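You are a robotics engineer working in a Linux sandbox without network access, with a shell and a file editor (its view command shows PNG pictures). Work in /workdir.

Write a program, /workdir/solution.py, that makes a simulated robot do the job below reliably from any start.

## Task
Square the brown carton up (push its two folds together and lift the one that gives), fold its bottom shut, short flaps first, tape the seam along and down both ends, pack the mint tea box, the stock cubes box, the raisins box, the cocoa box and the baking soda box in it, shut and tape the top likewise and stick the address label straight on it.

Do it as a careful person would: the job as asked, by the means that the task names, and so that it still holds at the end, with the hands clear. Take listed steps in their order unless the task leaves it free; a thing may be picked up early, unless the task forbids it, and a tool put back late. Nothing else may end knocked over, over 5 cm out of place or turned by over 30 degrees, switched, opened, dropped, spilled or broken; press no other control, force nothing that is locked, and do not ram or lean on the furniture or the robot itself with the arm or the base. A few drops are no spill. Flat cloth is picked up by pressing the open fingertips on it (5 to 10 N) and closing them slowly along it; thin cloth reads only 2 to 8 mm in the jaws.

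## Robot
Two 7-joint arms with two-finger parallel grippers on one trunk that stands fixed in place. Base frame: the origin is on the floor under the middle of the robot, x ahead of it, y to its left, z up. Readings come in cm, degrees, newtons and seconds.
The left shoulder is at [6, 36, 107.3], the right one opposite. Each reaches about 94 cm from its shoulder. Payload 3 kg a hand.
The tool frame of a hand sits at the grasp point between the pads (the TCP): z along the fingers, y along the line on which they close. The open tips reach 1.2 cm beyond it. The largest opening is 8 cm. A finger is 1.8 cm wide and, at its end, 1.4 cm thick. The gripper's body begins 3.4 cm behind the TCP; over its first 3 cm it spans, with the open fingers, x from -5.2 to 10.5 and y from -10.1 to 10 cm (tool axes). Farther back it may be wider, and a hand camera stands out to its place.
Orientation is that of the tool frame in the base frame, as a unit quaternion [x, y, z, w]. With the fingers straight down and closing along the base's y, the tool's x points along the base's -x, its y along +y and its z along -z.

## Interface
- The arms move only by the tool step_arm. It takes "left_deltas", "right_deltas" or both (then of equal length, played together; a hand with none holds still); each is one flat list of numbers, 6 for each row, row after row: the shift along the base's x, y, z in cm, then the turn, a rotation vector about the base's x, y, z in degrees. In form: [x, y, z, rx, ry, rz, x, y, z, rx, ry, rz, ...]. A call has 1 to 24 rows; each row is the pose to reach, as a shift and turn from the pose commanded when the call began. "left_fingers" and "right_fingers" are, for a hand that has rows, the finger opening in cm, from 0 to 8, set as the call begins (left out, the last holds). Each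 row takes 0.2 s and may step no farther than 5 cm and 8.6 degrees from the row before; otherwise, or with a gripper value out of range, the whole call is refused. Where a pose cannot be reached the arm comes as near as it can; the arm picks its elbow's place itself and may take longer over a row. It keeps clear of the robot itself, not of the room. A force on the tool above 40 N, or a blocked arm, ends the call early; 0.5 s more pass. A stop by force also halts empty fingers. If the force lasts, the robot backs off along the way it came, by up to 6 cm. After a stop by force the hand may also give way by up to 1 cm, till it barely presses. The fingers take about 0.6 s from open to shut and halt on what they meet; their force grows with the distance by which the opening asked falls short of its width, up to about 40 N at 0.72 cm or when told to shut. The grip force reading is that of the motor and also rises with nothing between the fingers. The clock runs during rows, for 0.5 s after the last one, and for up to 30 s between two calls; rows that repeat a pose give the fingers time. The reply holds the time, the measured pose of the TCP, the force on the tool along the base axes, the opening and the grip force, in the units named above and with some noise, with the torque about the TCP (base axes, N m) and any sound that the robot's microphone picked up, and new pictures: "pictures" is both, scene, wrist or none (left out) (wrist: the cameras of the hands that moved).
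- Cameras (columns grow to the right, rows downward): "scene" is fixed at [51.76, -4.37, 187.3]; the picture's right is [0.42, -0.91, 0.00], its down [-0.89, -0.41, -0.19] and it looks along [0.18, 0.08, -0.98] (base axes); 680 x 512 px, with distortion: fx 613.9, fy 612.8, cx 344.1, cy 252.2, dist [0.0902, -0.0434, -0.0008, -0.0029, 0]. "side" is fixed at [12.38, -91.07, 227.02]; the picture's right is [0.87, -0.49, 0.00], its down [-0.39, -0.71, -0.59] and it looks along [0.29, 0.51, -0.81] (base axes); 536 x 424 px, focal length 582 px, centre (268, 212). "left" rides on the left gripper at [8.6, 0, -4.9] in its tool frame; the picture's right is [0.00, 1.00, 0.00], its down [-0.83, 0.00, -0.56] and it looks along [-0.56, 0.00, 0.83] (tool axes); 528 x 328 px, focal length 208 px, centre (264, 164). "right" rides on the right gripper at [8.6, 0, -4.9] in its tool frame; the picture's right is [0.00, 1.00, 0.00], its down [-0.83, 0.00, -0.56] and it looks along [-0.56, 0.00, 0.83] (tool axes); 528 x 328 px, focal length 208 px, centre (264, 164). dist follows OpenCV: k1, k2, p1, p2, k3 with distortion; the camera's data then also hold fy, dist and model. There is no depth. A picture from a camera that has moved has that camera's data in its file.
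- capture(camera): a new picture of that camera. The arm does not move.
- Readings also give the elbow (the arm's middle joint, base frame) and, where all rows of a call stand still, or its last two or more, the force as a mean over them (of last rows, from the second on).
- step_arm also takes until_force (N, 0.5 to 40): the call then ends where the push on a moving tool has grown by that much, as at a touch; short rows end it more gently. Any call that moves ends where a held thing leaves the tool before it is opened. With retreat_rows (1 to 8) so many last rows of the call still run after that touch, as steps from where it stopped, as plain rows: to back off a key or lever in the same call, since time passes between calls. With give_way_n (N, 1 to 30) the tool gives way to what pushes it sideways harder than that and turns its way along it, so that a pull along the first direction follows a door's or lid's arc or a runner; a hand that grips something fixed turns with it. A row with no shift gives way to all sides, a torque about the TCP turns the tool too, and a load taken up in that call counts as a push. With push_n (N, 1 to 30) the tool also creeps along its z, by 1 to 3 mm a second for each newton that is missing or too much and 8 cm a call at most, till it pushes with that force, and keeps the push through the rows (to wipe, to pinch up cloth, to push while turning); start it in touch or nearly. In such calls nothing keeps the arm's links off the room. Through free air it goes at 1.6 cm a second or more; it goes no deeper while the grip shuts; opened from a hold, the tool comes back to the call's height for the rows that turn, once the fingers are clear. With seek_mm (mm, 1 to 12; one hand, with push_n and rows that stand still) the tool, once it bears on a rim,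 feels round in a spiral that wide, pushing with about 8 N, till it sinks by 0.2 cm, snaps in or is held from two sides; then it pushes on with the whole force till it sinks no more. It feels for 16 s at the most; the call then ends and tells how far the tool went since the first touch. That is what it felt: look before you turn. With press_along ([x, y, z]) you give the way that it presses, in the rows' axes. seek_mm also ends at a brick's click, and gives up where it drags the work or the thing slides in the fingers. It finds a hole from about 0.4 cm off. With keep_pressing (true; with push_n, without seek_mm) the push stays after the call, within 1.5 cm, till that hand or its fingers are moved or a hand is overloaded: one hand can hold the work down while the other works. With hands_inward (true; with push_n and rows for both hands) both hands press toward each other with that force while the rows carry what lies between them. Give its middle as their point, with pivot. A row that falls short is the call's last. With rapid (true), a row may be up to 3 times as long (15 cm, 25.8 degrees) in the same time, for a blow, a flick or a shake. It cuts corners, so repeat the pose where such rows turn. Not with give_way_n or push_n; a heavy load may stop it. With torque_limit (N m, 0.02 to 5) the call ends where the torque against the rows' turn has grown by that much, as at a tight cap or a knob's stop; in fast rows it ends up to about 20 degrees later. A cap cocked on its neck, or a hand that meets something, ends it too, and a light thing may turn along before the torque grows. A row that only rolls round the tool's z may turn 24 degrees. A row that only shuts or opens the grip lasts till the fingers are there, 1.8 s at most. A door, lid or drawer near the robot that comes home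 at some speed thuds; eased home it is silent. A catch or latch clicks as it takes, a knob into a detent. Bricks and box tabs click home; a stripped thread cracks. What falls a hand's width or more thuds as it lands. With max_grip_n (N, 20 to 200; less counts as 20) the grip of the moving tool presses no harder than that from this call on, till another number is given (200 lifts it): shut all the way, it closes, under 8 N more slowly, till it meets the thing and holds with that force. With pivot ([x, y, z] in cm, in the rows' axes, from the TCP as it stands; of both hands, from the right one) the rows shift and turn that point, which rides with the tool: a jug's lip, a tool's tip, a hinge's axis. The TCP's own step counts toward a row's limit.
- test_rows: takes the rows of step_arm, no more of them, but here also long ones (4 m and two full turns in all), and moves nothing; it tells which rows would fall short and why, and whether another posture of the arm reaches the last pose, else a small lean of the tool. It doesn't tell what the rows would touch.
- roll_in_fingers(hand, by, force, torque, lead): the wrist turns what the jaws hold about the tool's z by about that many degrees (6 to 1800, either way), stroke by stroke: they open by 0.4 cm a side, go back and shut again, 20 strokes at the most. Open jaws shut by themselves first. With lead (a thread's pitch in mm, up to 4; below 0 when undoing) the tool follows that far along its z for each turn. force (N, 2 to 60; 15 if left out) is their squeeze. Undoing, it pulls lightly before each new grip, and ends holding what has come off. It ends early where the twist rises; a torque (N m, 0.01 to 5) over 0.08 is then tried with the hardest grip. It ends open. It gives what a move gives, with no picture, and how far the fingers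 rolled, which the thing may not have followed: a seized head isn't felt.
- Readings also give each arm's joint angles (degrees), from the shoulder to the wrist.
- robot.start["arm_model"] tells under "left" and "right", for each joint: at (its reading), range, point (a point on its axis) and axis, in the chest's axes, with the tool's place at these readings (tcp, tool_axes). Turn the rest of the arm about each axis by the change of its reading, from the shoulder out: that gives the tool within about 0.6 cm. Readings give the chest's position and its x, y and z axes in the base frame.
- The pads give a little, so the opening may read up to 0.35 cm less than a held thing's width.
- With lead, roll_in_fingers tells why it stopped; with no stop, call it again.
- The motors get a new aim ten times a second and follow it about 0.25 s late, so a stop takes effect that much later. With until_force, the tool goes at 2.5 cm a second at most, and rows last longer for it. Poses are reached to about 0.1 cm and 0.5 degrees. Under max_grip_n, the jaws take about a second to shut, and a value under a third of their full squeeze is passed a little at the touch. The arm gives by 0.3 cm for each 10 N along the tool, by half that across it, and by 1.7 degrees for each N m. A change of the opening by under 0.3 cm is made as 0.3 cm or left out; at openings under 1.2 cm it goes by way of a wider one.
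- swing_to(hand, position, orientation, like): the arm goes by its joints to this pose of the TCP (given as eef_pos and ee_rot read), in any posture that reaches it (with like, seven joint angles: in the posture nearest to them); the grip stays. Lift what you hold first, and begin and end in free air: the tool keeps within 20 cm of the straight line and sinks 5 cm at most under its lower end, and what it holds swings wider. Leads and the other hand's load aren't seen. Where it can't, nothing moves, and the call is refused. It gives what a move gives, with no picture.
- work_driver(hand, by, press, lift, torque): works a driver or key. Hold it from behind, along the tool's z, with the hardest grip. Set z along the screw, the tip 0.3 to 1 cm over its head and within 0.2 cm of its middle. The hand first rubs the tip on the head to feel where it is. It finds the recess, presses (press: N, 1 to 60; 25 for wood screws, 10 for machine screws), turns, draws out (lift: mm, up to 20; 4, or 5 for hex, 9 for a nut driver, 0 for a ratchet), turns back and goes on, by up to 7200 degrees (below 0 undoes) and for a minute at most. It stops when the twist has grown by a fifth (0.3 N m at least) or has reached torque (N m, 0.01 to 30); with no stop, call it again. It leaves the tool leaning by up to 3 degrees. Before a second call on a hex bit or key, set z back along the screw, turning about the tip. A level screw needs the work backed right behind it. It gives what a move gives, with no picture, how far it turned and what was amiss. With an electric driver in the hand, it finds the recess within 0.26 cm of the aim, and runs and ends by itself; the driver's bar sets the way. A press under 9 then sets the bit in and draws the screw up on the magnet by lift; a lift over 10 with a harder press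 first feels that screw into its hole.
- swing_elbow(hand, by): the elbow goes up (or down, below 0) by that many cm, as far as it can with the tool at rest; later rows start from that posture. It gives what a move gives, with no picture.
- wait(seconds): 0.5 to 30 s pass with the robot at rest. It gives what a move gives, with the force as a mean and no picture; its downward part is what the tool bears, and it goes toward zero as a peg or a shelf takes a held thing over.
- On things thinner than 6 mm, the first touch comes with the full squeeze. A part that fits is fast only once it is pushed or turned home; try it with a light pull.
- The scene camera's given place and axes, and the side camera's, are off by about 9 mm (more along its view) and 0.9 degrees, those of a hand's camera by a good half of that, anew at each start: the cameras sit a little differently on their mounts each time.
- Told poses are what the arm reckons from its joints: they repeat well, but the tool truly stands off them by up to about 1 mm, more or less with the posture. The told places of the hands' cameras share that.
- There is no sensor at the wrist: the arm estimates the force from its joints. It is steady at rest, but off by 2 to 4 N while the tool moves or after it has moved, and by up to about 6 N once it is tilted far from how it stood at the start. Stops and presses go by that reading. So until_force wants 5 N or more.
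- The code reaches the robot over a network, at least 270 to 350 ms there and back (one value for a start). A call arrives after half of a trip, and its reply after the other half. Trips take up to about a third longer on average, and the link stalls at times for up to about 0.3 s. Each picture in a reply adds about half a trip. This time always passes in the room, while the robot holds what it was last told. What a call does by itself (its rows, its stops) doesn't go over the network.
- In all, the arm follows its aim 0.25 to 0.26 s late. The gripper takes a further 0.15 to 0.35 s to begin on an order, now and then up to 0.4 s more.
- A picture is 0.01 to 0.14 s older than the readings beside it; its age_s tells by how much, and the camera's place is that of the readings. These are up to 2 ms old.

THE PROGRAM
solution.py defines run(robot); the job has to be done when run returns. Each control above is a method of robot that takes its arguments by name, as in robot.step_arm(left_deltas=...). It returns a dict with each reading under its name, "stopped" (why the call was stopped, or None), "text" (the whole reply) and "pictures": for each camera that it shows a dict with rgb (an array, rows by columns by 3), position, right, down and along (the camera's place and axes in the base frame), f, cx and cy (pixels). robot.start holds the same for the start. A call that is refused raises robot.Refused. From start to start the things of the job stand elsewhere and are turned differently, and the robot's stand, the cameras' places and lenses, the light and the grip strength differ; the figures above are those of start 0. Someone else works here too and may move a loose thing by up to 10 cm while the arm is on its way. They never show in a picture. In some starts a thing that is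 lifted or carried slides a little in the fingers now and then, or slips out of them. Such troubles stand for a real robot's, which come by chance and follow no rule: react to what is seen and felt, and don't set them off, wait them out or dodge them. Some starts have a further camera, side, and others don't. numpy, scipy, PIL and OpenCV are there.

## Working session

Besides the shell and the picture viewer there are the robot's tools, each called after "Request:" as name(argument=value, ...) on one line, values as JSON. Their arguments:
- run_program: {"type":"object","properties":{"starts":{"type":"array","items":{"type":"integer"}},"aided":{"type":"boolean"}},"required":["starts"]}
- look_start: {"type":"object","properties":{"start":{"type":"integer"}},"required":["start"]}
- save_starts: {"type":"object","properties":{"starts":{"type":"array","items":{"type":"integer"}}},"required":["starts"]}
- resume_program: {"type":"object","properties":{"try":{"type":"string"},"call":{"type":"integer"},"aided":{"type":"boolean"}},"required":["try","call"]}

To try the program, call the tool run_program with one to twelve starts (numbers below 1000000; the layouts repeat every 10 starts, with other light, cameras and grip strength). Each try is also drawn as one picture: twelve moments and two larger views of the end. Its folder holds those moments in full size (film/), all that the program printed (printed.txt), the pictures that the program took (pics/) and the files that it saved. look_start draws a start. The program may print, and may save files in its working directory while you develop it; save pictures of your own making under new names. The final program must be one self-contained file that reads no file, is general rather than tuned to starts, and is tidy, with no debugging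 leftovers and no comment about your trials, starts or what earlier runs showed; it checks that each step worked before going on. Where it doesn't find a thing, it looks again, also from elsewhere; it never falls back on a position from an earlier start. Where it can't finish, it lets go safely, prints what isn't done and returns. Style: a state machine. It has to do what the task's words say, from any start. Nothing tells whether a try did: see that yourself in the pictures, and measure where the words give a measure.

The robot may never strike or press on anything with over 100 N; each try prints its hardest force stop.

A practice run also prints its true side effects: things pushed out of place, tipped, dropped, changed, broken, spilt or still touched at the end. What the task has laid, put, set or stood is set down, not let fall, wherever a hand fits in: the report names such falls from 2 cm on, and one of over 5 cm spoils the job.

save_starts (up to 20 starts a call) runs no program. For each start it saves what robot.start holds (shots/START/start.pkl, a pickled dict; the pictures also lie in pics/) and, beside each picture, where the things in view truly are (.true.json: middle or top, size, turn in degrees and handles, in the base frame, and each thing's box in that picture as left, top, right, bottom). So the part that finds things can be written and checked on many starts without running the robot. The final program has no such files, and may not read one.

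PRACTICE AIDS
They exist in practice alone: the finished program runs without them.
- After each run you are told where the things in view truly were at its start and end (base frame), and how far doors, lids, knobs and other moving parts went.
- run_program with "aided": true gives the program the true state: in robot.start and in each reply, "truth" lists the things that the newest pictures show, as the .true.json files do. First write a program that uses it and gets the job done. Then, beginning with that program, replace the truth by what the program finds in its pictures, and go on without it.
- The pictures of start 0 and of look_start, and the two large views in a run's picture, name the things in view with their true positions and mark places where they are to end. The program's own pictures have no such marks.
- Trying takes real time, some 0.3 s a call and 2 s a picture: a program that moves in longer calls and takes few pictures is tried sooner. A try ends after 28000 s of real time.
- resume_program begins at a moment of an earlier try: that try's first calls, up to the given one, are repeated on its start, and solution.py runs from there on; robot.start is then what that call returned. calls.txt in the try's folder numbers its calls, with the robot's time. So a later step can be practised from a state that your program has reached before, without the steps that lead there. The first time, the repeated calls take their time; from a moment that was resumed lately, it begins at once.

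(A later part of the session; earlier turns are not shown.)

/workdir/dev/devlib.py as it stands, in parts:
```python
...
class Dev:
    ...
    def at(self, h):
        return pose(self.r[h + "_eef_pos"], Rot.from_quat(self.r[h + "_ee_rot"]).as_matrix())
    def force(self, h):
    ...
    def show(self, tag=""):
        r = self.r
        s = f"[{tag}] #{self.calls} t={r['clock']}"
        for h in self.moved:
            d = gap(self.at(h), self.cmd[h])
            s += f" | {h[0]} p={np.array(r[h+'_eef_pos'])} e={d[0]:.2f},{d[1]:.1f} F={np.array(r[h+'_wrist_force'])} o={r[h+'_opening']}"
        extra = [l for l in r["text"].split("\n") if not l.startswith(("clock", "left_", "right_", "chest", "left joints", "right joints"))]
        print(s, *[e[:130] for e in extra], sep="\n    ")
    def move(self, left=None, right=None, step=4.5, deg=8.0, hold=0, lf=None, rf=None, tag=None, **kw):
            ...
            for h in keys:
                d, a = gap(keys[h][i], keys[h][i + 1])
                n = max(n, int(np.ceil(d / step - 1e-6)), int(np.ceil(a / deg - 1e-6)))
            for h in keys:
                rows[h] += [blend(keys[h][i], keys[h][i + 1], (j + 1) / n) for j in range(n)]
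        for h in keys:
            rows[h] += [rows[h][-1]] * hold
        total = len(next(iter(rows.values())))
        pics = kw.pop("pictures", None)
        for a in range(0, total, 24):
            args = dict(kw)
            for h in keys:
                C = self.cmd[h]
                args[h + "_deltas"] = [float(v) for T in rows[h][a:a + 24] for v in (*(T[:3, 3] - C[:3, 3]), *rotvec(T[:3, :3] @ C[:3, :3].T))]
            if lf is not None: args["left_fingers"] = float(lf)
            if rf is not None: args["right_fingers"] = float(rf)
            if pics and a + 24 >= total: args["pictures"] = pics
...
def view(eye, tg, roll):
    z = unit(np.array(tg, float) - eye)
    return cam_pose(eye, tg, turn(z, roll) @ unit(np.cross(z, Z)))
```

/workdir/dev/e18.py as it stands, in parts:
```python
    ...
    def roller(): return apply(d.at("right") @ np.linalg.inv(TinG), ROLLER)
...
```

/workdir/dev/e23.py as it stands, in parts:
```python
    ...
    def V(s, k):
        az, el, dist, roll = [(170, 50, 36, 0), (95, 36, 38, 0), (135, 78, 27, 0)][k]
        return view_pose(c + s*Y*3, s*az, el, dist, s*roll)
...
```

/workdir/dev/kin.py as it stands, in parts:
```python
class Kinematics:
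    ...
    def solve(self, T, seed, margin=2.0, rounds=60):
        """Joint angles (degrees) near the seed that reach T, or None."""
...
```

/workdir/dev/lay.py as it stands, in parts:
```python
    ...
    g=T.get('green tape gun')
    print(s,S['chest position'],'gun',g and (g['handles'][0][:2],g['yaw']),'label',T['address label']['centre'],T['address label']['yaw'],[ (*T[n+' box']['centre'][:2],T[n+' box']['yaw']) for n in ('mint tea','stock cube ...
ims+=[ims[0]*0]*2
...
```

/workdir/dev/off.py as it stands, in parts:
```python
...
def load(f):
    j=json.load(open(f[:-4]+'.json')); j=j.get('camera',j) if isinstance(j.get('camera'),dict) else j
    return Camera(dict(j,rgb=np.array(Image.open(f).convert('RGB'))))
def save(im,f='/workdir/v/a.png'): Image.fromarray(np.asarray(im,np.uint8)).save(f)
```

```bash
mkdir -p /workdir/src && cd /workdir/src && cat > a_head.py <<'E'
"""Makes up a carton, packs it, tapes it and labels it with a two-armed robot.

Lengths are in cm, angles in degrees and forces in N; poses are 4 x 4 matrices in the base frame.
The file holds, in this order: geometry, the shapes of the things, the arms, vision, and the job as a state machine.
"""
import itertools

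import cv2
import numpy as np
from scipy.spatial.transform import Rotation

# ---------------------------------------------------------------------------------------------------------- geometry

X, Y, Z = np.eye(3)


def unit(v):
    return np.asarray(v, float) / np.linalg.norm(v)


def turn(axis, degrees):
    return cv2.Rodrigues(unit(axis) * np.radians(degrees))[0]


def rotvec(R):
    return np.degrees(Rotation.from_matrix(R).as_rotvec())


def axes(z, x):
    """The rotation with this z axis and with its x axis as near to x as can be."""
    z = unit(z)
    x = unit(x - np.dot(x, z) * z)
    return np.column_stack([x, np.cross(z, x), z])


def pose(p=(0, 0, 0), R=np.eye(3)):
    T = np.eye(4)
    T[:3, :3], T[:3, 3] = R, p
    return T


def level(x, y, yaw, z):
    return pose((x, y, z), turn(Z, yaw))


def yaw_of(T):
    return np.degrees(np.arctan2(T[1, 0], T[0, 0]))


def apply(T, points):
    return np.asarray(points, float) @ T[:3, :3].T + T[:3, 3]


def shifted(T, by):
    return pose(T[:3, 3] + by, T[:3, :3])


def gap(A, B):
    """The distance and the angle between two poses."""
    return np.linalg.norm(B[:3, 3] - A[:3, 3]), np.linalg.norm(rotvec(B[:3, :3] @ A[:3, :3].T))


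def blend(A, B, share):
    swing = cv2.Rodrigues(np.radians(share * rotvec(B[:3, :3] @ A[:3, :3].T)))[0]
    return pose(A[:3, 3] + share * (B[:3, 3] - A[:3, 3]), swing @ A[:3, :3])


def sin(degrees):
    return np.sin(np.radians(degrees))


def cos(degrees):
    return np.cos(np.radians(degrees))


def wrap(angle, period=360):
    return (angle + period / 2) % period - period / 2


def block(xs, ys, zs):
    return np.array(list(itertools.product(xs, ys, zs)), float)


DOWN = axes(-Z, -X)

E
cat > b_shapes.py <<'E'
# ------------------------------------------------------------------------------------------------------------ shapes
# A shape is a list of convex parts, each given by its corners and its tint.

TABLE = 74.0
LONG, WIDE, HIGH, FLAP, CARD = 22.0, 15.0, 10.1, 7.5, 0.35
LONG_HINGE, SHORT_HINGE = HIGH / 2, HIGH / 2 - CARD
TOP = LONG_HINGE + CARD / 2
INSET = {LONG: 0.15, WIDE: 0.45}
BOXES = {"mint tea": (7.0, 5.5, 4.0), "stock cubes": (7.2, 4.8, 2.6), "raisins": (6.8, 4.6, 3.2),
         "cocoa": (7.0, 5.0, 4.0), "baking soda": (6.6, 4.6, 3.0)}
HUES = {"mint tea": 134, "stock cubes": 49, "raisins": -77, "cocoa": 17, "baking soda": -138,
        "card": 35, "roll": 28, "handle": 139}
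GUN_HEIGHT, ROLL, ROLL_RADIUS = 76.9, np.array([12.8, 2.5, 0]), 5.5
ROLLER, ROLLER_RADIUS = np.array([23.5, -3.3, 0]), 1.25
LABEL_HEIGHT, LABEL_LONG, LABEL_WIDE = 81.5, 11.4, 7.6
LYING = axes(-X, -Y)


def carton_shape(T, corner, upper=(0, 0, 0, 0), lower=(0, 0, 0, 0)):
    """The carton round T: x along the seam, z through the tube. Flap angles go long, short, long, short from -y on."""
    side = WIDE * np.array([cos(corner), sin(corner), 0])
    corners = np.array([0 * X, LONG * X, LONG * X + side, side]) - (LONG * X + side) / 2
    parts = []
    for k, (length, hinge) in enumerate(2 * [(LONG, LONG_HINGE), (WIDE, SHORT_HINGE)]):
        along = unit(corners[(k + 1) % 4] - corners[k])
        inward = np.cross(Z, along)
        middle = corners[k] + along * length / 2 - inward * CARD / 2
        parts.append(middle + block((-length / 2, length / 2), (-CARD / 2, CARD / 2), (-hinge, hinge)) @ [along, inward, Z])
        half = length / 2 - INSET[length]
        for up, angle in ((Z, upper[k]), (-Z, lower[k])):
            frame = [along, inward * cos(angle) - up * sin(angle), up * cos(angle) + inward * sin(angle)]
            parts.append(middle + up * hinge + block((-half, half), (-CARD / 2, CARD / 2), (0, FLAP)) @ frame)
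    return [(apply(T, part), "card") for part in parts]


def lying_pose(x, y, yaw, corner):
    return pose((x, y, TABLE + CARD + WIDE / 2 * sin(corner)), turn(Z, yaw) @ LYING)


def box_shape(name, T, size):
    return [(apply(T, block(*[(-s / 2, s / 2) for s in size])), name)]


def gun_shape(T):
    """The tape gun round the middle of its handle, x toward the roller."""
    rim = [ROLL + ROLL_RADIUS * np.array([cos(a), sin(a), 0]) + z * Z for a in range(0, 360, 12) for z in (-2.4, 2.4)]
    return [(apply(T, rim), "roll"), (apply(T, block((-6.0, 7.0), (-1.1, 1.1), (-1.5, 1.5))), "handle")]


def label_shape(T):
    return [(apply(T, block((-LABEL_LONG / 2, LABEL_LONG / 2), (-LABEL_WIDE / 2, LABEL_WIDE / 2), (0,))), "white")]


def hand_solids(opening):
    """The fingers, the body, the block on its back, the camera and the wrist, in the tool frame."""
    fingers = [np.vstack([block((-0.95, 0.95), (s * opening / 2, s * (opening / 2 + 1.5)), (TIP,)),
                          block((-1.1, 1.1), (s * opening / 2, s * (opening / 2 + 2.7)), (-3.4,))]) for s in (-1, 1)]
    body = np.vstack([block((-2.0, 2.0), (-10.2, 10.2), (-3.4,)), block((-3.0, 3.0), (-10.2, 10.2), (-11.0,))])
    return fingers + [body, block((-5.2, -2.6), (-1.7, 1.7), (-4.5, -8.3)),
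                      block((7.9, 10.7), (-1.5, 1.5), (-4.8, -8.2)), block((-5, 5), (-5, 5), (-12, -26))]


TIP = 1.25

E
cat > d_vision.py <<'E'
# ------------------------------------------------------------------------------------------------------------ vision

LENS_SPREAD = np.array([0.6, 0.6, 1.2, 0.8, 0.8, 0.8, 0.01])


def balanced(rgb):
    """The picture with its colour cast taken out."""
    pixels = rgb[::4, ::4].reshape(-1, 3).astype(np.float32)
    pixels = pixels[(pixels.min(axis=1) > 35) & (pixels.max(axis=1) < 235)]
    casts, grey = np.log(pixels / pixels[:, 1:2]), np.zeros(3)
    for window in (0.3, 0.2, 0.15, 0.1):
        near = casts[np.abs(casts - grey).max(axis=1) < window]
        grey = np.median(near, axis=0) if len(near) > 50 else grey
    return rgb / np.exp(grey - grey.mean()).astype(np.float32)


def sample(image, pixels):
    at = np.asarray(pixels, np.float32).reshape(-1, pixels.shape[-2], 2) - 0.5
    values = cv2.remap(image, at[..., 0], at[..., 1], cv2.INTER_LINEAR, borderMode=cv2.BORDER_REPLICATE)
    return values.reshape(*pixels.shape[:-1], *image.shape[2:])


class View:
    """A picture and its camera. lens is that camera's error (shift, turn, zoom), shared by all its views."""

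    def __init__(self, picture, lens, robot_solids):
        self.rgb = balanced(np.asarray(picture["rgb"]))
        self.lens, self.robot_solids = lens, robot_solids
        self.told = pose(picture["position"], axes(picture["along"], np.array(picture["right"])))
        self.focal = np.array([picture["f"], picture.get("fy", picture["f"])], float)
        self.centre = np.array([picture["cx"], picture["cy"]], float)
        self.dist = np.array(picture.get("dist", np.zeros(5)), float)
        self.size = np.array(self.rgb.shape[1::-1])
        red, green, blue = np.moveaxis(self.rgb, 2, 0)
        self.light = self.rgb.mean(axis=2)
        self.chroma = (red - (green + blue) / 2 + 0.866j * (green - blue)) / (self.light + 20)
        self.tints = {}

    def local(self, points, lens=None):
        lens = self.lens if lens is None else lens
        return ((points - self.told[:3, 3]) @ self.told[:3, :3] - lens[:3]) @ cv2.Rodrigues(np.radians(lens[3:6]))[0]

    def project(self, points, lens=None):
        p = self.local(np.asarray(points, float), lens)
        x, y = np.moveaxis(p[..., :2] / np.maximum(p[..., 2:], 0.5), -1, 0)
        k1, k2, p1, p2, k3 = self.dist
        r2 = np.minimum(x * x + y * y, 1.0)
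        radial = 1 + r2 * (k1 + r2 * (k2 + r2 * k3))
        bent = [x * radial + 2 * p1 * x * y + p2 * (r2 + 2 * x * x), y * radial + 2 * p2 * x * y + p1 * (r2 + 2 * y * y)]
        return np.stack(bent, axis=-1) * self.focal * (1 + (self.lens if lens is None else lens)[6]) + self.centre

    def paint(self, solids):
        mask = np.zeros(self.rgb.shape[:2], np.float32)
        for corners in solids:
            if self.local(corners)[:, 2].max() > 1:
                hull = cv2.convexHull(np.clip(self.project(corners) - 0.5, -4000, 4000).astype(np.float32))
                cv2.fillConvexPoly(mask, np.round(hull * 16).astype(np.int32), 1.0, shift=4)
        return mask

    def open_pixels(self):
        """1 where the robot does not stand in the way."""
        mask = 1 - cv2.dilate(self.paint(self.robot_solids), np.ones((13, 13)))
        mask[:3], mask[-3:], mask[:, :3], mask[:, -3:] = 0, 0, 0, 0
        return mask

    def tint(self, name):
        """How much each pixel looks like the named thing, from 0 to about 0.6."""
        if name not in self.tints:
            if name == "white":
                score = np.moveaxis(self.rgb, 2, 0).min(axis=0) / 300
            else:
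                turned = self.chroma * np.exp(-1j * np.radians(HUES[name]))
                score = np.clip(turned.real - 1.5 * np.abs(turned.imag), 0, 0.6)
            self.tints[name] = score.astype(np.float32)
        return self.tints[name]

    def outline(self, shape, spacing=5.0):
        """Points on the shape's visible outline: two corners and a share between them, the normal and the part."""
        found, first = [np.zeros((0, 6))], 0
        for index, (corners, _) in enumerate(shape):
            if self.local(corners)[:, 2].min() > 1:
                at = self.project(corners)
                hull = cv2.convexHull(at.astype(np.float32), returnPoints=False)[:, 0]
                for a, b in zip(hull, np.roll(hull, -1)):
                    edge = at[b] - at[a]
                    count = min(int(np.hypot(*edge) / spacing + 0.6), 80)
                    if count:
                        row = np.array([first + a, first + b, 0, *unit([edge[1], -edge[0]]), index])
                        found.append(row + np.outer((np.arange(count) + 0.5) / count, np.eye(6)[2]))
            first += len(corners)
        found = np.vstack(found)
        if not len(found):
            return found
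        at = self.project(along_edges(np.vstack([corners for corners, _ in shape]), found))
        covered = sample(self.paint([corners for corners, _ in shape]), at[:, None] + found[:, None, 3:5] * [[1.5], [3.0]])
        return found[(covered.max(axis=1) < 0.5) & (sample(self.open_pixels(), at) > 0.5)]

    def edges(self, shape, reach):
        """The outline's points, where the picture has its edge within reach pixels of each, and whether it has one."""
        points = self.outline(shape)
        if not len(points):
            return points, np.zeros((0, 2)), np.zeros(0, bool)
        at, normal = self.project(along_edges(np.vstack([corners for corners, _ in shape]), points)), points[:, 3:5]
        steps = np.arange(-reach - 2, reach + 2.1, 0.5)
        lines = at[:, None] + steps[:, None] * normal[:, None]
        tints = np.array([tint for _, tint in shape])[points[:, 5].astype(int)]
        profile = np.zeros(lines.shape[:2])
        for name in set(tints):
            rows = tints == name
            beside = normal[rows, None, ::-1] * [1.3, -1.3]
            profile[rows] = sum(sample(self.tint(name), lines[rows] + k * beside) for k in (-1, 0, 1)) / 3
        sums = np.cumsum(np.pad(profile, ((0, 0), (1, 0))), axis=1)
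        inside, outside = (sums[:, 4:-5] - sums[:, :-9]) / 4, (sums[:, 9:] - sums[:, 5:-4]) / 4
        drop = inside - outside
        best = np.argmax(drop * np.exp(-0.5 * (steps[4:-4] / reach) ** 2), axis=1)
        near = np.clip(best[:, None] + np.arange(-3, 4), 0, drop.shape[1] - 1)
        weights = np.take_along_axis(drop, near, axis=1)
        weights = np.maximum(weights - 0.6 * weights.max(axis=1, keepdims=True), 1e-9)
        offset = (steps[4:-4][near] * weights).sum(axis=1) / weights.sum(axis=1)
        rows = np.arange(len(points))
        clear = (drop[rows, best] > 0.1) & (outside[rows, best] < 0.7 * inside[rows, best])
        return points, at + offset[:, None] * normal, clear


def along_edges(corners, points):
    a, b = corners[points[:, 0].astype(int)], corners[points[:, 1].astype(int)]
    return a + points[:, 2:3] * (b - a)


def fit(shape, guess, spread, views, lenses=(), reaches=(14, 14, 9, 9, 6, 4, 3, 3)):
    """Moves shape(numbers) onto its edges in the views, and with it the given lenses.

    Returns the numbers and the share of the visible outline that lies on an edge.
    """
    count = len(guess)
    expected = np.concatenate([guess] + [np.zeros(7) for _ in lenses])
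    spread = np.concatenate([spread] + [LENS_SPREAD for _ in lenses])
    state = np.concatenate([guess, *lenses]).astype(float)
    slots = [next((count + 7 * k for k, lens in enumerate(lenses) if lens is view.lens), None) for view in views]

    def misses(numbers, seen):
        corners = np.vstack([part for part, _ in shape(numbers[:count])])
        return np.concatenate([
            ((view.project(along_edges(corners, points[clear]), slot and numbers[slot:slot + 7]) - edge[clear])
             * points[clear, 3:5]).sum(axis=1) for view, slot, (points, edge, clear) in zip(views, slots, seen)])

    for reach in reaches:
        seen = [view.edges(shape(state[:count]), reach) for view in views]
        miss = misses(state, seen)
        if len(miss) < 12:
            return np.array(guess, float), 0.0
        slopes = np.column_stack([(misses(state + 1e-3 * step, seen) - miss) / 1e-3 for step in np.diag(spread)])
        step = np.zeros(len(state))
        for scale in np.linspace(reach / 2, reach / 5, 4):
            weights = 0.3 / (1 + ((miss + slopes @ step) / scale) ** 2) ** 2
            step = -np.linalg.solve(slopes.T @ (slopes * weights[:, None]) + np.eye(len(state)),
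                                    slopes.T @ (weights * miss) + (state - expected) / spread)
        state += step * spread
        for k, lens in enumerate(lenses):
            lens[:] = state[count + 7 * k:count + 7 * k + 7]
    return state[:count], np.sum(np.abs(miss + slopes @ step) < 1.5) / sum(len(points) for points, _, _ in seen)

E
cat > /workdir/dev/vo.py <<'E'
import pickle,glob,json,sys,time
from PIL import Image
for f in sorted(glob.glob('/workdir/src/[a-e]_*.py')): exec(compile(open(f).read(),f,'exec'))
np.set_printoptions(precision=2, suppress=True, linewidth=200)
def save(im,f='/workdir/v/a.png'): Image.fromarray(np.clip(np.asarray(im),0,255).astype(np.uint8)).save(f)
def tool(r,h): return pose(r[h+'_eef_pos'],Rotation.from_quat(r[h+'_ee_rot']).as_matrix())
def solids(r): return [apply(tool(r,h),s) for h in ('left','right') for s in hand_solids(r[h+'_opening'])]
def views_of(run,lens,pat='*'):
    out=[]
    for f in sorted(glob.glob(f'/workdir/runs/{run}/snap_{pat}.pkl')):
        s=pickle.load(open(f,'rb')); cam=list(s['pictures'])[0]
        if cam=='side': continue
        v=View(s['pictures'][cam],lens[cam],solids(s['reading'])); v.cam=cam; v.truth={t['name']:t for t in s.get('truth',[])}; out.append(v)
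    return out
def draw(v,shape,k=1.5,reach=4,crop=False):
    im=cv2.resize(np.clip(v.rgb*(0.6+0.4*v.open_pixels()[...,None]),0,255).astype(np.uint8),None,fx=k,fy=k,interpolation=cv2.INTER_CUBIC)
    pts,edge,clear=v.edges(shape,reach)
    at=v.project(along_edges(np.vstack([c for c,_ in shape]),pts))
    for a,e,c in zip(at,edge,clear):
        d=np.linalg.norm(a-e)
        cv2.circle(im,tuple(int(x*16) for x in a*k-0.5),20,(0,255,0) if c and d<1.5 else (255,0,0),-1,cv2.LINE_AA,4)
        if c and d>0.7: cv2.line(im,tuple(int(x*16) for x in a*k-0.5),tuple(int(x*16) for x in (a+(e-a)*4)*k-0.5),(0,255,255),1,cv2.LINE_AA,4)
    if crop and len(at):
        lo=np.maximum(at.min(0)*k-25,0).astype(int); hi=(at.max(0)*k+25).astype(int); im=im[lo[1]:hi[1],lo[0]:hi[0]]
    return im
def sheet(ims,cols=3,f='/workdir/v/a.png'):
    h=max(i.shape[0] for i in ims); w=max(i.shape[1] for i in ims)
    M=np.zeros((-(-len(ims)//cols)*h,cols*w,3),np.uint8)
    for k,i in enumerate(ims): M[k//cols*h:k//cols*h+i.shape[0],k%cols*w:k%cols*w+i.shape[1]]=i
    save(M,f)
def newlens(): return {c:np.zeros(7) for c in ('scene','left','right')}
E
cat > /workdir/dev/t.py <<'E'
exec(open('/workdir/dev/vo.py').read())
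TR={'036_start1':(71,8,0),'037_start0':(70.85,1.9,-13),'037_start2':(70.45,-9.05,20),'037_start8':(71,3,0)}
L={}
for run,tr in TR.items():
    lens=newlens(); V=views_of(run,lens); t0=time.time()
    flat=lambda p: carton_shape(lying_pose(*p,2),2)
    p,q=fit(flat,np.array(tr)+[0.7,-0.6,1],[3,3,5],V,list(lens.values()),reaches=(20,20,14,14,9,9,6,4,3,3))
    print(run,p,round(q,2),round(time.time()-t0,1)); [print('   ',c,l[:6],round(l[6]*100,2)) for c,l in lens.items()]
    L[run]=lens
    if run=='037_start8': sheet([draw(v,flat(p),2.2,crop=True) for v in V[1:]])
pickle.dump(L,open('/workdir/dev/lens.pkl','wb'))
E
python3 /workdir/dev/t.py
```

```text
036_start1 [71.2   7.95 -0.61] 0.91 0.6
    scene [ 0.19 -0.12  0.72  0.21  0.39  0.59] 0.54
    left [0. 0. 0. 0. 0. 0.] 0.0
    right [0.25 0.05 0.9  0.03 0.53 0.41] 0.41
037_start0 [ 70.82   1.81 -13.01] 0.91 0.6
    scene [ 0.11 -0.05 -0.02  0.15 -0.02 -0.62] -0.04
    left [ 0.25  0.09  0.43  0.41  0.05 -0.17] 0.43
    right [ 0.28  0.05 -0.24  0.26  0.4   0.01] 0.03
037_start2 [70.39 -9.14 19.98] 0.91 0.6
    scene [ 0.04  0.31  0.22 -1.11  0.3   0.11] 0.19
    left [ 0.41  0.   -0.69 -0.02  0.02 -0.02] 0.04
    right [-0.02 -0.11  0.93 -0.   -0.59 -0.58] 0.41
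037_start8 [71.08  3.07 -0.06] 0.85 0.6
    scene [-0.01 -0.06  0.87  0.06 -0.31  0.62] 0.61
    left [ 0.09 -0.25  0.32 -0.09 -0.47 -0.28] -0.1
    right [-0.19  0.27  0.32 -0.13  0.49 -0.07] 0.25
```

View /workdir/v/a.png

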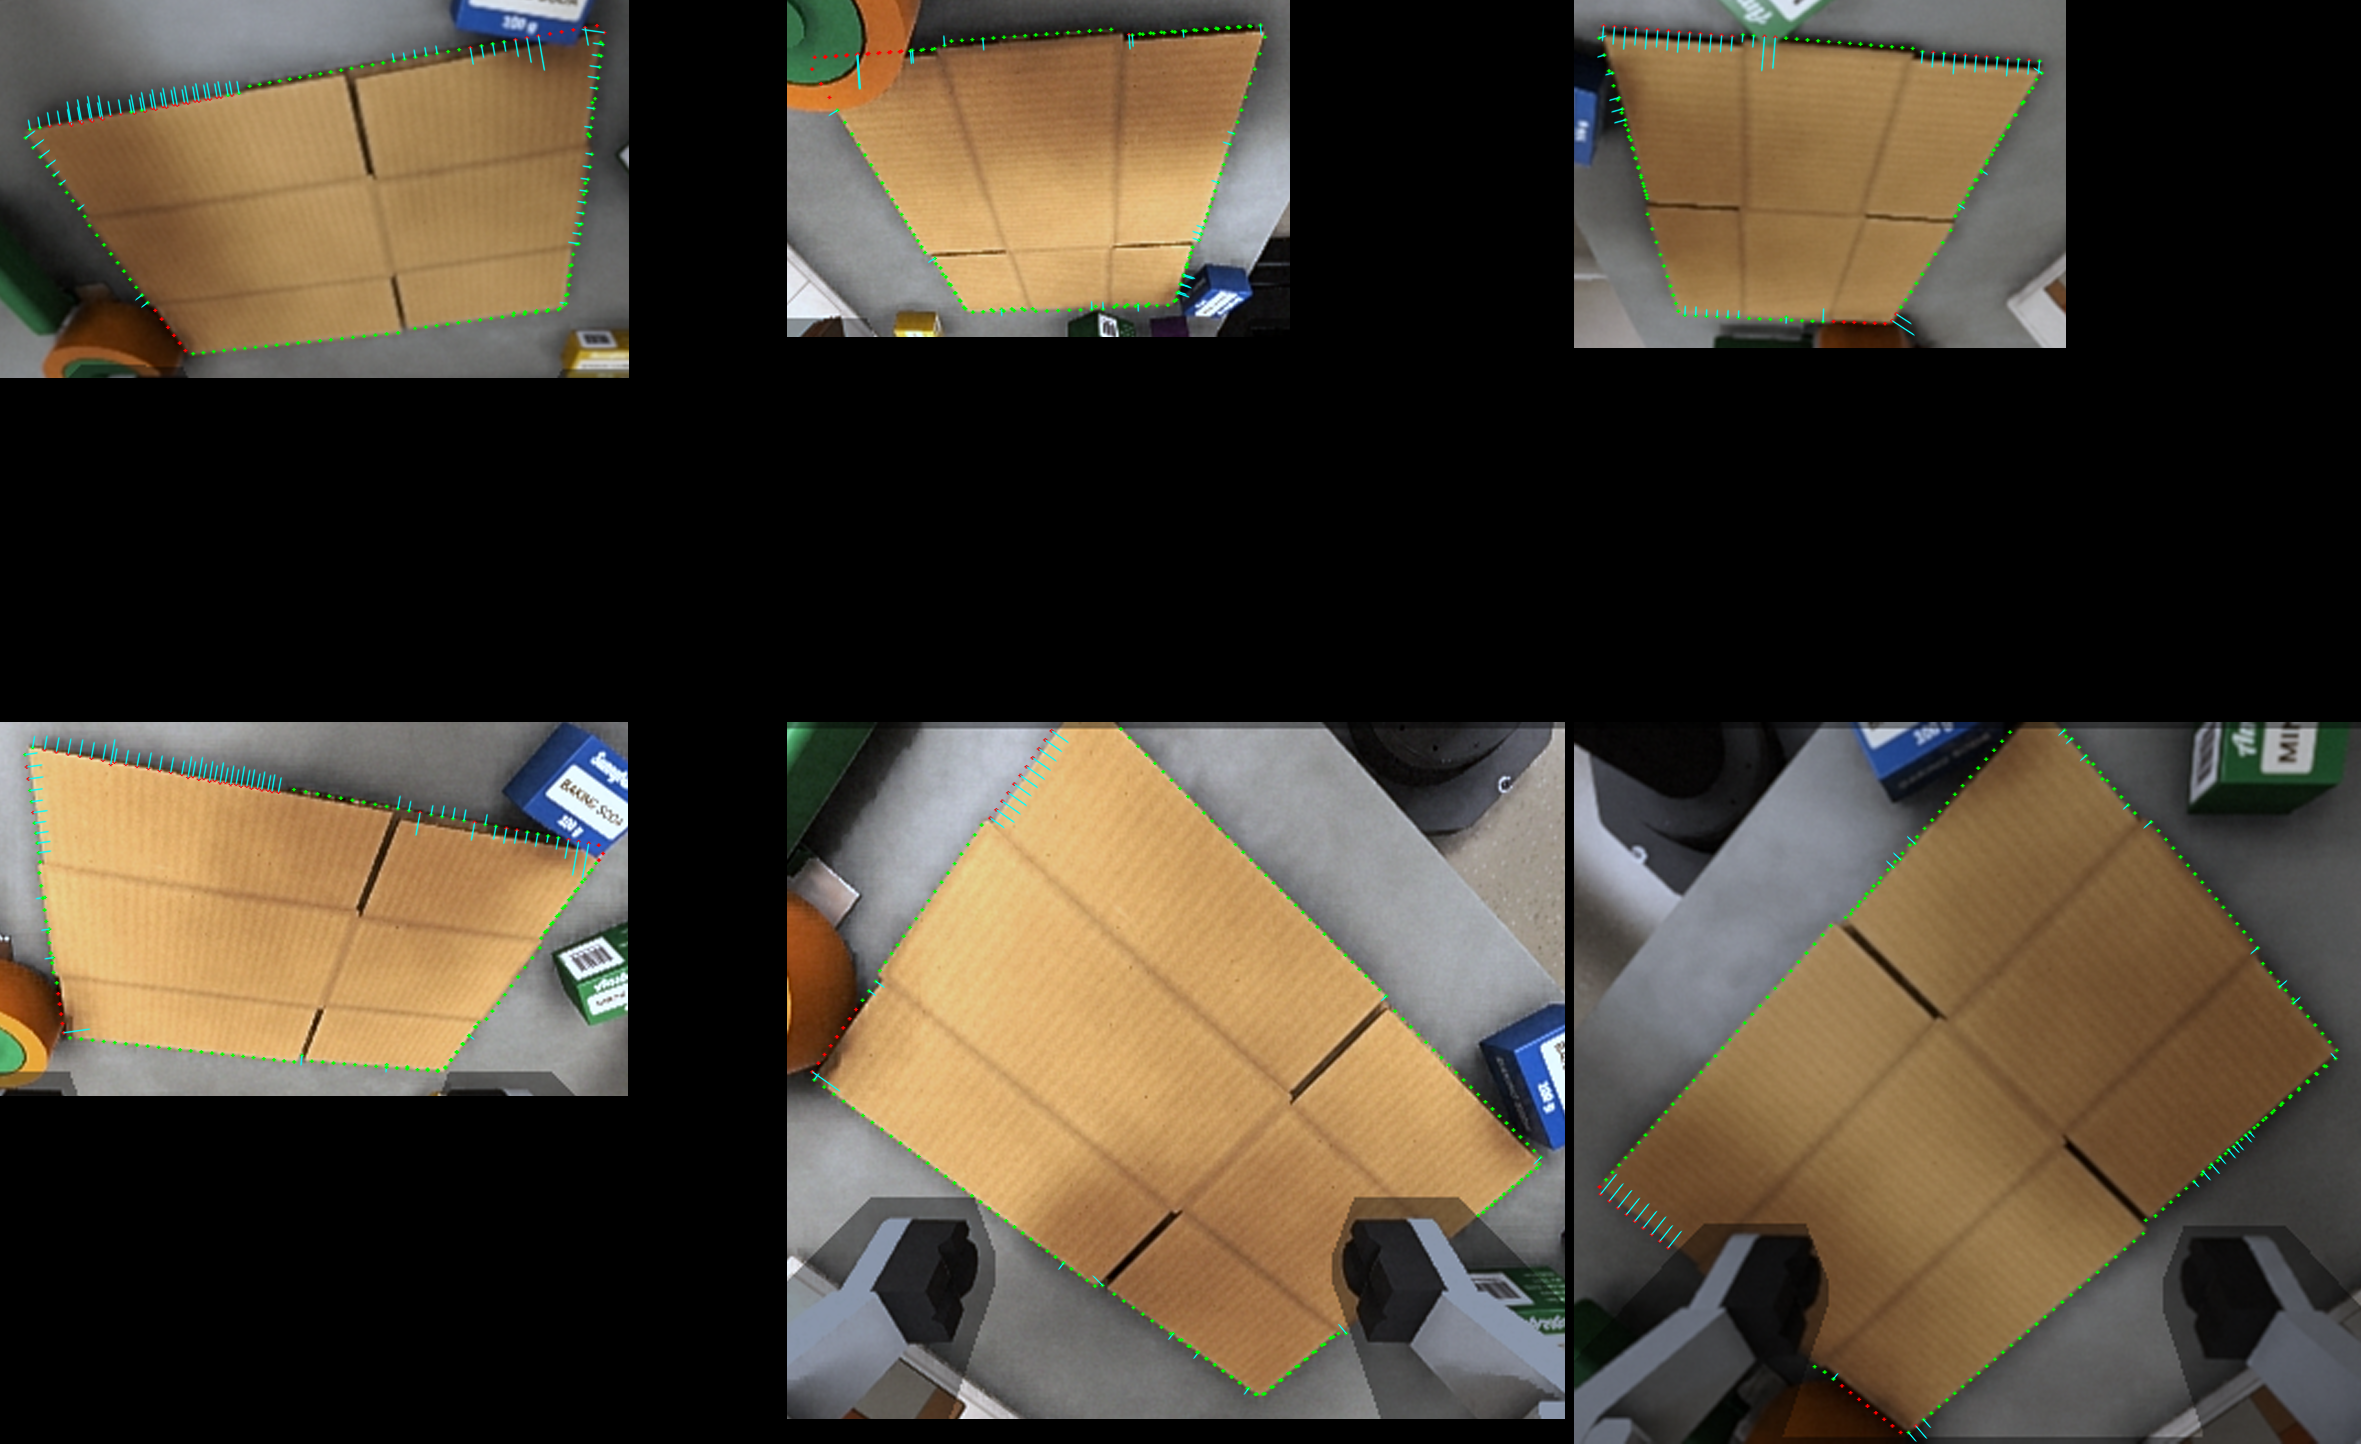

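```bash
cd /workdir/dev; ls ../runs/036_start1; cat > t.py <<'E'
exec(open('/workdir/dev/vo.py').read())
TR={'036_start1':(71,8,0),'037_start0':(70.85,1.9,-13),'037_start2':(70.45,-9.05,20),'037_start8':(71,3,0)}
def shape2(T, corner, q):
    il,isx,fl,fs,ext,hs=q
    side = WIDE * np.array([cos(corner), sin(corner), 0])
    corners = np.array([0 * X, LONG * X, LONG * X + side, side]) - (LONG * X + side) / 2
    parts = []
    for k, (length, hinge,ins,f) in enumerate(2 * [(LONG, LONG_HINGE,il,fl), (WIDE, hs,isx,fs)]):
        along = unit(corners[(k + 1) % 4] - corners[k]); inward = np.cross(Z, along)
        middle = corners[k] + along * length / 2 - inward * CARD / 2
        parts.append(middle + block((-length / 2-ext, length / 2+ext), (-CARD / 2, CARD / 2), (-hinge, hinge)) @ [along, inward, Z])
        half = length / 2 - ins
        for up in (Z,-Z):
            parts.append(middle + up * hinge + block((-half, half), (-CARD / 2, CARD / 2), (0, f)) @ [along,inward,up])
    return [(apply(T, part), "card") for part in parts]
LENS_SPREAD[6]=0.001
for run,tr in TR.items():
    lens=newlens(); V=views_of(run,lens); t0=time.time()
    flat=lambda p: shape2(lying_pose(*p[:3],2),2,p[3:])
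    p,q=fit(flat,np.r_[tr,0.35,0.45,7.5,7.7,0,4.7],[3,3,5,.3,.3,.3,.3,.3,.01],V,list(lens.values()),reaches=(20,20,14,14,9,9,6,4,3,3,3))
    print(run,p,round(q,2),[v.cam for v in V]); [print('   ',c,l[:6],round(l[6]*100,2)) for c,l in lens.items()]
    if run=='037_start2': sheet([draw(v,flat(p),2.2,crop=True) for v in (V[1],V[4],V[2],V[6])],2)
E
python3 t.py
```

```text
calls.txt
film
film.png
pics
printed.txt
snap_00_scene.pkl
snap_01_left.pkl
snap_02_right.pkl
snap_03_left.pkl
snap_04_right.pkl
snap_05_right.pkl
snap_06_left.pkl
solution.py
036_start1 [70.87  8.03 -0.33  0.19  0.15  7.64  7.81  0.18  4.7 ] 0.84 ['scene', 'left', 'right', 'left', 'right', 'right', 'left']
    scene [ 0.18 -0.08  0.05  0.15  0.29  0.3 ] 0.0
    left [ 0.48 -0.1  -0.9   0.41 -0.15  0.53] 0.0
    right [0.01 0.19 0.64 0.19 0.39 0.27] 0.0
037_start0 [ 70.8    1.82 -13.12   0.33   0.26   7.6    7.71   0.04   4.7 ] 0.95 ['scene', 'left', 'right', 'left', 'right', 'right', 'left']
    scene [ 0.06 -0.03 -0.47  0.16 -0.02 -0.61] -0.0
    left [0.11 0.06 0.38 0.4  0.27 0.1 ] 0.0
    right [ 0.37 -0.08 -0.41  0.02  0.35  0.14] -0.0
037_start2 [70.45 -9.08 19.77  0.31  0.29  7.63  7.77  0.05  4.7 ] 0.96 ['scene', 'left', 'right', 'left', 'right', 'right', 'left']
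    scene [ 0.09  0.31 -0.12 -1.07  0.24  0.23] -0.0
    left [ 0. -0.  0.  0.  0.  0.] 0.0
    right [-0.06 -0.13  0.87 -0.16 -0.49 -0.45] 0.01
037_start8 [71.04  3.08 -0.11  0.36  0.3   7.61  7.77  0.03  4.7 ] 0.91 ['scene', 'left', 'right', 'left', 'right', 'right', 'left']
    scene [-0.15  0.    1.05  0.09 -0.25  0.67] 0.01
    left [-0.19 -0.17  0.03 -0.02 -0.1  -0.  ] 0.0
    right [ 0.01  0.22  0.21 -0.26  0.3  -0.01] 0.0
```

View /workdir/v/a.png

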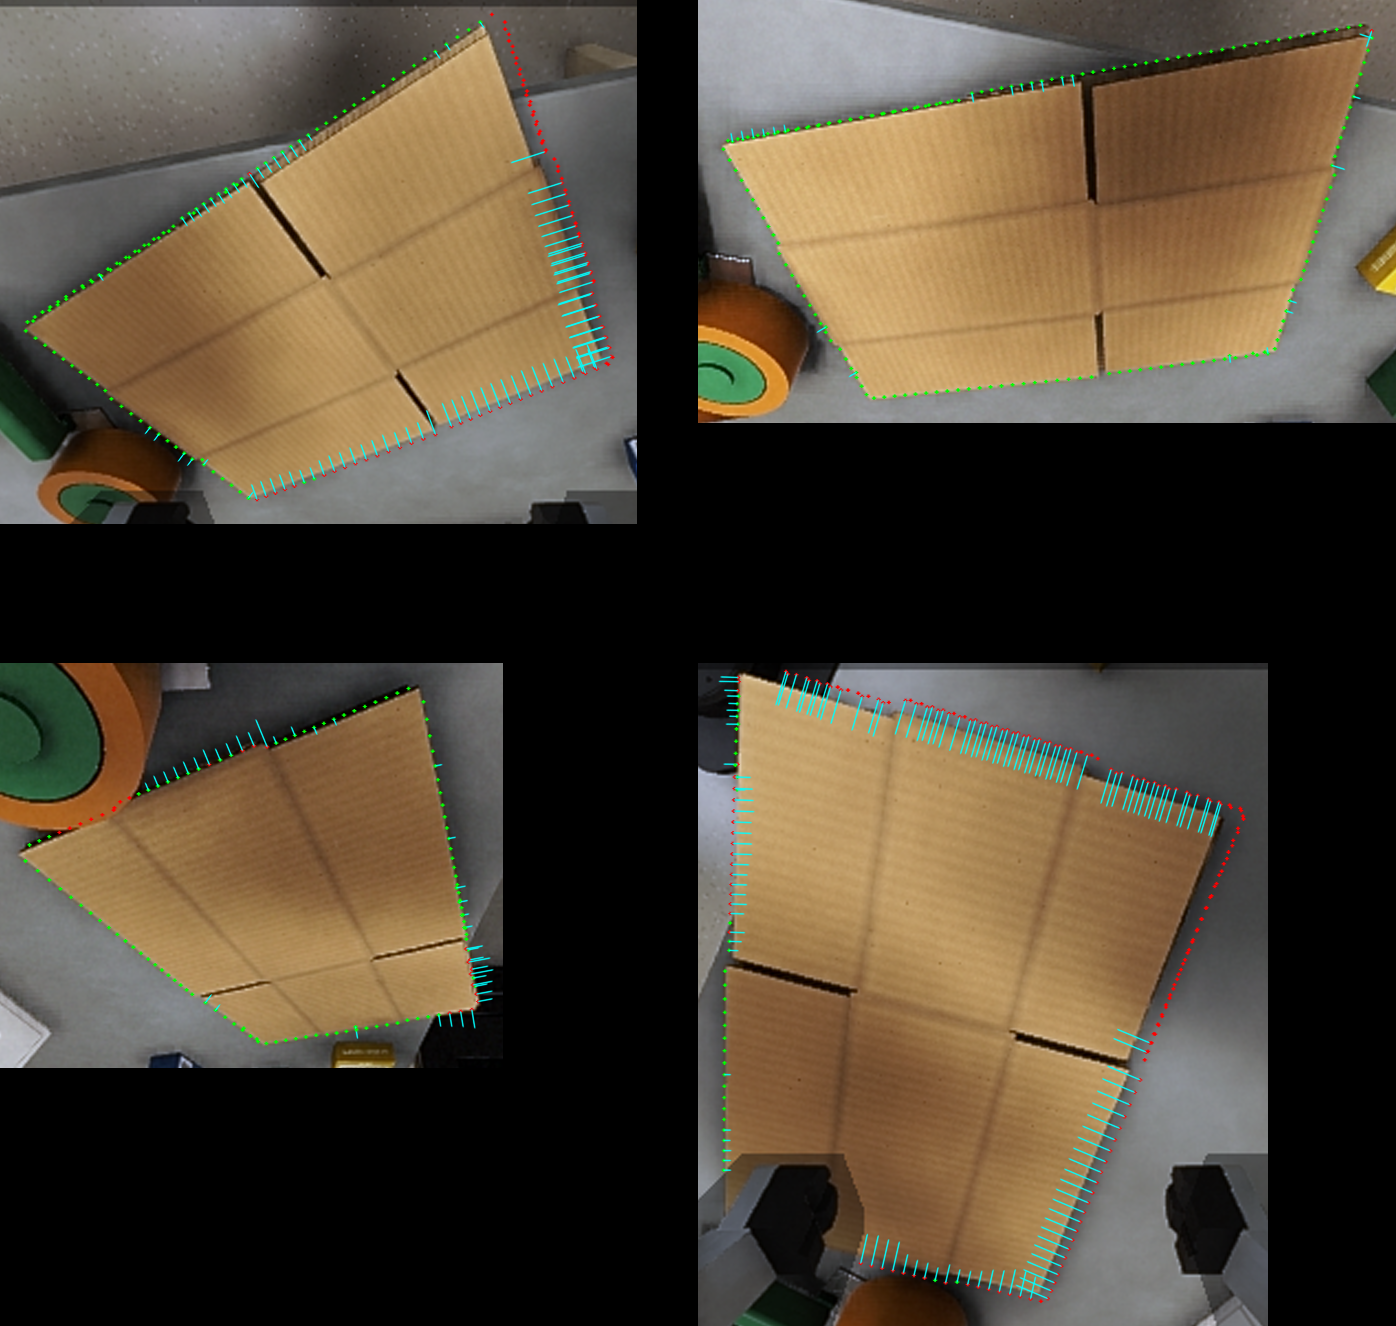

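```bash
cd /workdir/dev; cat >> t.py <<'E'
run='037_start2'; tr=TR[run]
lens=newlens(); V=views_of(run,lens); p=np.r_[tr,0.35,0.45,7.5,7.7,0,4.7]
for r in (20,14,9,6,4,3):
    p,q=fit(flat,p,[3,3,5,.3,.3,.3,.3,.3,.01],V,list(lens.values()),reaches=(r,))
    print(r,q,lens['left'],[(len(e[0]),e[2].sum()) for e in [v.edges(flat(p),r) for v in V]])
E
python3 t.py | tail -6
```

```text
20 0.9160671462829736 [ 0.06  0.14 -1.01  0.11  0.54 -0.43  0.  ] [(192, np.int64(192)), (0, np.int64(0)), (131, np.int64(129)), (0, np.int64(0)), (189, np.int64(189)), (201, np.int64(201)), (0, np.int64(0))]
14 0.9579242636746143 [0. 0. 0. 0. 0. 0. 0.] [(204, np.int64(204)), (189, np.int64(183)), (130, np.int64(126)), (127, np.int64(121)), (179, np.int64(179)), (194, np.int64(194)), (222, np.int64(215))]
9 0.940562248995984 [ 0.23  0.07 -0.99  0.03  0.31 -0.11 -0.  ] [(187, np.int64(187)), (0, np.int64(0)), (133, np.int64(124)), (0, np.int64(0)), (184, np.int64(184)), (201, np.int64(201)), (0, np.int64(0))]
6 0.9716312056737588 [0. 0. 0. 0. 0. 0. 0.] [(191, np.int64(191)), (190, np.int64(175)), (133, np.int64(124)), (130, np.int64(121)), (182, np.int64(182)), (202, np.int64(202)), (221, np.int64(204))]
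4 0.8126501200960768 [ 0.   -0.09 -0.68 -0.26  0.42  0.15 -0.  ] [(198, np.int64(198)), (0, np.int64(0)), (131, np.int64(122)), (0, np.int64(0)), (182, np.int64(182)), (203, np.int64(203)), (0, np.int64(0))]
3 0.9649859943977591 [0. 0. 0. 0. 0. 0. 0.] [(199, np.int64(199)), (190, np.int64(131)), (131, np.int64(122)), (129, np.int64(105)), (184, np.int64(184)), (197, np.int64(197)), (205, np.int64(79))]
```

```bash
cd /workdir/dev; sed -i 's/\[:, 2\].max() > 1:/[:, 2].max() > 4:/' ../src/d_vision.py; sed -i '/^run=.037_start2/,$d' t.py; python3 t.py
```

```text
036_start1 [70.91  7.96 -0.37  0.27  0.21  7.62  7.79  0.14  4.7 ] 0.96 ['scene', 'left', 'right', 'left', 'right', 'right', 'left']
    scene [ 0.18 -0.06  0.34  0.15  0.33  0.36] 0.0
    left [ 0.71 -0.51 -1.29  0.12 -0.08  0.33] 0.0
    right [-0.    0.17  0.71  0.15  0.47  0.24] 0.0
037_start0 [ 70.8    1.82 -13.12   0.33   0.26   7.6    7.7    0.04   4.7 ] 0.95 ['scene', 'left', 'right', 'left', 'right', 'right', 'left']
    scene [ 0.06 -0.03 -0.48  0.16 -0.02 -0.61] -0.0
    left [0.11 0.06 0.38 0.4  0.28 0.1 ] 0.0
    right [ 0.37 -0.08 -0.42  0.02  0.35  0.14] -0.0
037_start2 [70.37 -9.12 19.94  0.29  0.3   7.6   7.73  0.02  4.7 ] 0.94 ['scene', 'left', 'right', 'left', 'right', 'right', 'left']
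    scene [ 0.08  0.32  0.   -1.11  0.27  0.08] 0.0
    left [ 0.32  0.08 -0.87  0.02  0.18  0.1 ] -0.0
    right [-0.03 -0.16  0.88 -0.13 -0.49 -0.61] 0.01
037_start8 [71.04  3.08 -0.11  0.36  0.3   7.61  7.77  0.03  4.7 ] 0.91 ['scene', 'left', 'right', 'left', 'right', 'right', 'left']
    scene [-0.15  0.    1.05  0.09 -0.25  0.67] 0.01
    left [-0.19 -0.17  0.03 -0.02 -0.1  -0.  ] 0.0
    right [ 0.01  0.22  0.21 -0.26  0.3  -0.01] 0.0
```

```bash
cd /workdir/dev; python3 - <<'E'
s=open('../src/b_shapes.py').read()
s=s.replace("10.1, 7.5, 0.35","10.1, 7.6, 0.35").replace("INSET = {LONG: 0.15, WIDE: 0.45}\n","").replace("half = length / 2 - INSET[length]","half = length / 2 - 0.3").replace("HIGH / 2, HIGH / 2 - CARD","HIGH / 2, HIGH / 2 - 0.3")
open('../src/b_shapes.py','w').write(s)
E
sed -i 's/0.8, 0.8, 0.8, 0.01\]/0.8, 0.8, 0.8, 0.003]/' ../src/d_vision.py
cat > t.py <<'E'
exec(open('/workdir/dev/vo.py').read())
TR={'036_start1':(71,8,0),'037_start0':(70.85,1.9,-13),'037_start2':(70.45,-9.05,20),'037_start8':(71,3,0)}
def truth(s):
    T={}
    for ss in (s,s+10):
      for j in glob.glob(f'../shots/{ss}/pics/*.true.json'):
        for t in json.load(open(j))['things']: T.setdefault(t['name'],t)
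    return T
L={}; ims=[]
for run,tr in TR.items():
    lens=newlens(); V=views_of(run,lens); T=truth(int(run[-1]))
    flat=lambda p: carton_shape(lying_pose(*p,2),2)
    p,q=fit(flat,np.array(tr)+[0.7,-0.6,1],[3,3,5],V,list(lens.values()),reaches=(20,20,14,14,9,9,6,4,3,3))
    print(run,p-tr,round(q,2)); L[run]=lens
    for n,size in BOXES.items():
        t=T[n+' box']; tr=np.r_[t['centre'][:2],t['yaw']]
        sh=lambda p: box_shape(n,level(*p,TABLE+size[2]/2),size)
        print('   ',n,*[(np.round(r[0]-tr,2),round(float(r[1]),2)) for r in (fit(sh,tr+[.4,-.4,5],[2,2,15],vs,reaches=(6,6,4,3,3)) for vs in (V[:1],[v for v in V if v.cam=='left']))])
    t=T['green tape gun']; tr=np.r_[t['handles'][0][:2],t['yaw']]
    def gs(p):
        rx,ry,rr,z0,z1,x0,x1,hy,h0,h1=p[3:]; G=level(*p[:3],GUN_HEIGHT)
        rim = [np.array([rx+rr*cos(a), ry+rr*sin(a), z]) for a in range(0, 360, 12) for z in (z0,z1)]
        return [(apply(G, rim), "roll"), (apply(G, block((x0,x1), (-hy,hy), (h0,h1))), "handle")]
    vs=[v for v in V if v.cam!='left']
    p,q=fit(gs,np.r_[tr,12.8,2.5,5.5,-2.4,2.4,-6,7,1.1,-1.5,1.5],[.02,.02,.1]+[1]*10,vs,reaches=(9,9,6,4,3,3)); print('    gun',p[3:],round(q,2))
    if run in('036_start1','037_start2'): ims+=[draw(v,gs(p),2.2,crop=True) for v in vs[:3]]
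    t=T['address label']; tr=np.r_[t['centre'][:2],t['yaw']+90]
    print('    label',[(np.round(r[0]-tr,2),round(float(r[1]),2)) for r in [fit(lambda p: label_shape(level(*p,LABEL_HEIGHT)),tr+[.4,-.4,3],[2,2,10],V[:1],reaches=(6,6,4,3,3))]])
sheet(ims)
pickle.dump(L,open('/workdir/dev/lens.pkl','wb'))
E
python3 t.py
```

```text
036_start1 [-0.1  -0.08 -0.24] 0.95
    mint tea (array([-0.03, -0.38, -2.  ]), 0.77) (array([-0.18, -0.29, -2.2 ]), 0.73)
    stock cubes (array([ 0.14, -0.24,  1.44]), 0.86) (array([ 0.4, -0.4,  5. ]), 0.0)
    raisins (array([ 0.04, -0.35, -0.22]), 0.82) (array([0.1 , 0.09, 1.29]), 0.88)
    cocoa (array([-0.08, -0.29,  0.01]), 0.96) (array([ 0.07, -0.17, -0.98]), 0.86)
    baking soda (array([-0.15, -0.21,  0.76]), 1.0) (array([ 0.08, -0.32,  0.56]), 1.0)
    gun [12.97  2.54  5.46 -2.42  2.4  -5.89  6.81  1.02 -1.87  1.  ] 0.8
    label [(array([-0.17,  0.12, -0.31]), 0.96)]
037_start0 [-0.07 -0.08 -0.12] 0.95
    mint tea (array([-0.01, -0.35, -0.44]), 0.84) (array([-0.01, -0.08, -0.21]), 0.62)
    stock cubes (array([ 0.14, -0.21,  1.17]), 0.86) (array([ 0.13, -0.07,  1.2 ]), 0.93)
    raisins (array([-0.18, -0.49,  0.09]), 1.0) (array([ 0.64, -0.12,  1.08]), 0.9)
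    cocoa (array([-0.06, -0.35, -1.3 ]), 1.0) (array([ 0.15, -0.08,  0.17]), 0.78)
    baking soda (array([-0.14, -0.21,  0.31]), 1.0) (array([ 0.  , -0.03,  0.38]), 0.93)
    gun [12.87  2.72  5.39 -2.36  2.38 -6.09  6.62  0.71 -1.82  1.69] 0.72
    label [(array([-0.05,  0.23,  0.26]), 0.96)]
037_start2 [-0.06 -0.06 -0.07] 0.94
    mint tea (array([-0.05, -0.18,  1.46]), 0.81) (array([ 0.34, -0.01, -0.03]), 0.78)
    stock cubes (array([ 0.16, -0.08,  0.65]), 0.92) (array([ 0.15, -0.15, -0.47]), 0.7)
    raisins (array([-0.04, -0.23,  3.22]), 0.91) (array([0.12, 0.12, 1.1 ]), 0.64)
    cocoa (array([-0.22, -0.26, -0.16]), 1.0) (array([ 0.14, -0.16, -0.23]), 0.96)
    baking soda (array([-0.17, -0.28,  0.86]), 0.86) (array([-0.17, -0.21, -1.11]), 0.83)
    gun [13.15  2.57  5.47 -2.53  2.27 -5.6   6.92  0.59 -1.87  1.64] 0.73
    label [(array([-0.05,  0.17,  0.44]), 0.94)]
037_start8 [ 0.06  0.08 -0.09] 0.9
    mint tea (array([-0.12, -0.01,  2.29]), 0.84) (array([-0.2 , -0.18,  1.71]), 0.41)
    stock cubes (array([0.09, 0.08, 1.68]), 0.92) (array([-0.  , -0.06, -0.42]), 0.86)
    raisins (array([ 0.06, -0.  ,  0.07]), 1.0) (array([ 0.11, -0.22,  4.73]), 0.4)
    cocoa (array([-0.1 ,  0.  ,  0.36]), 0.87) (array([ 0.02, -0.19, -0.35]), 0.85)
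    baking soda (array([ 0.07,  0.02, -0.07]), 1.0) (array([ 0.11,  0.02, -0.06]), 0.67)
    gun [13.08  2.79  5.43 -2.49  2.44 -5.74  6.92  0.84 -1.78  1.35] 0.72
    label [(array([ 0.09,  0.34, -0.19]), 0.96)]
```

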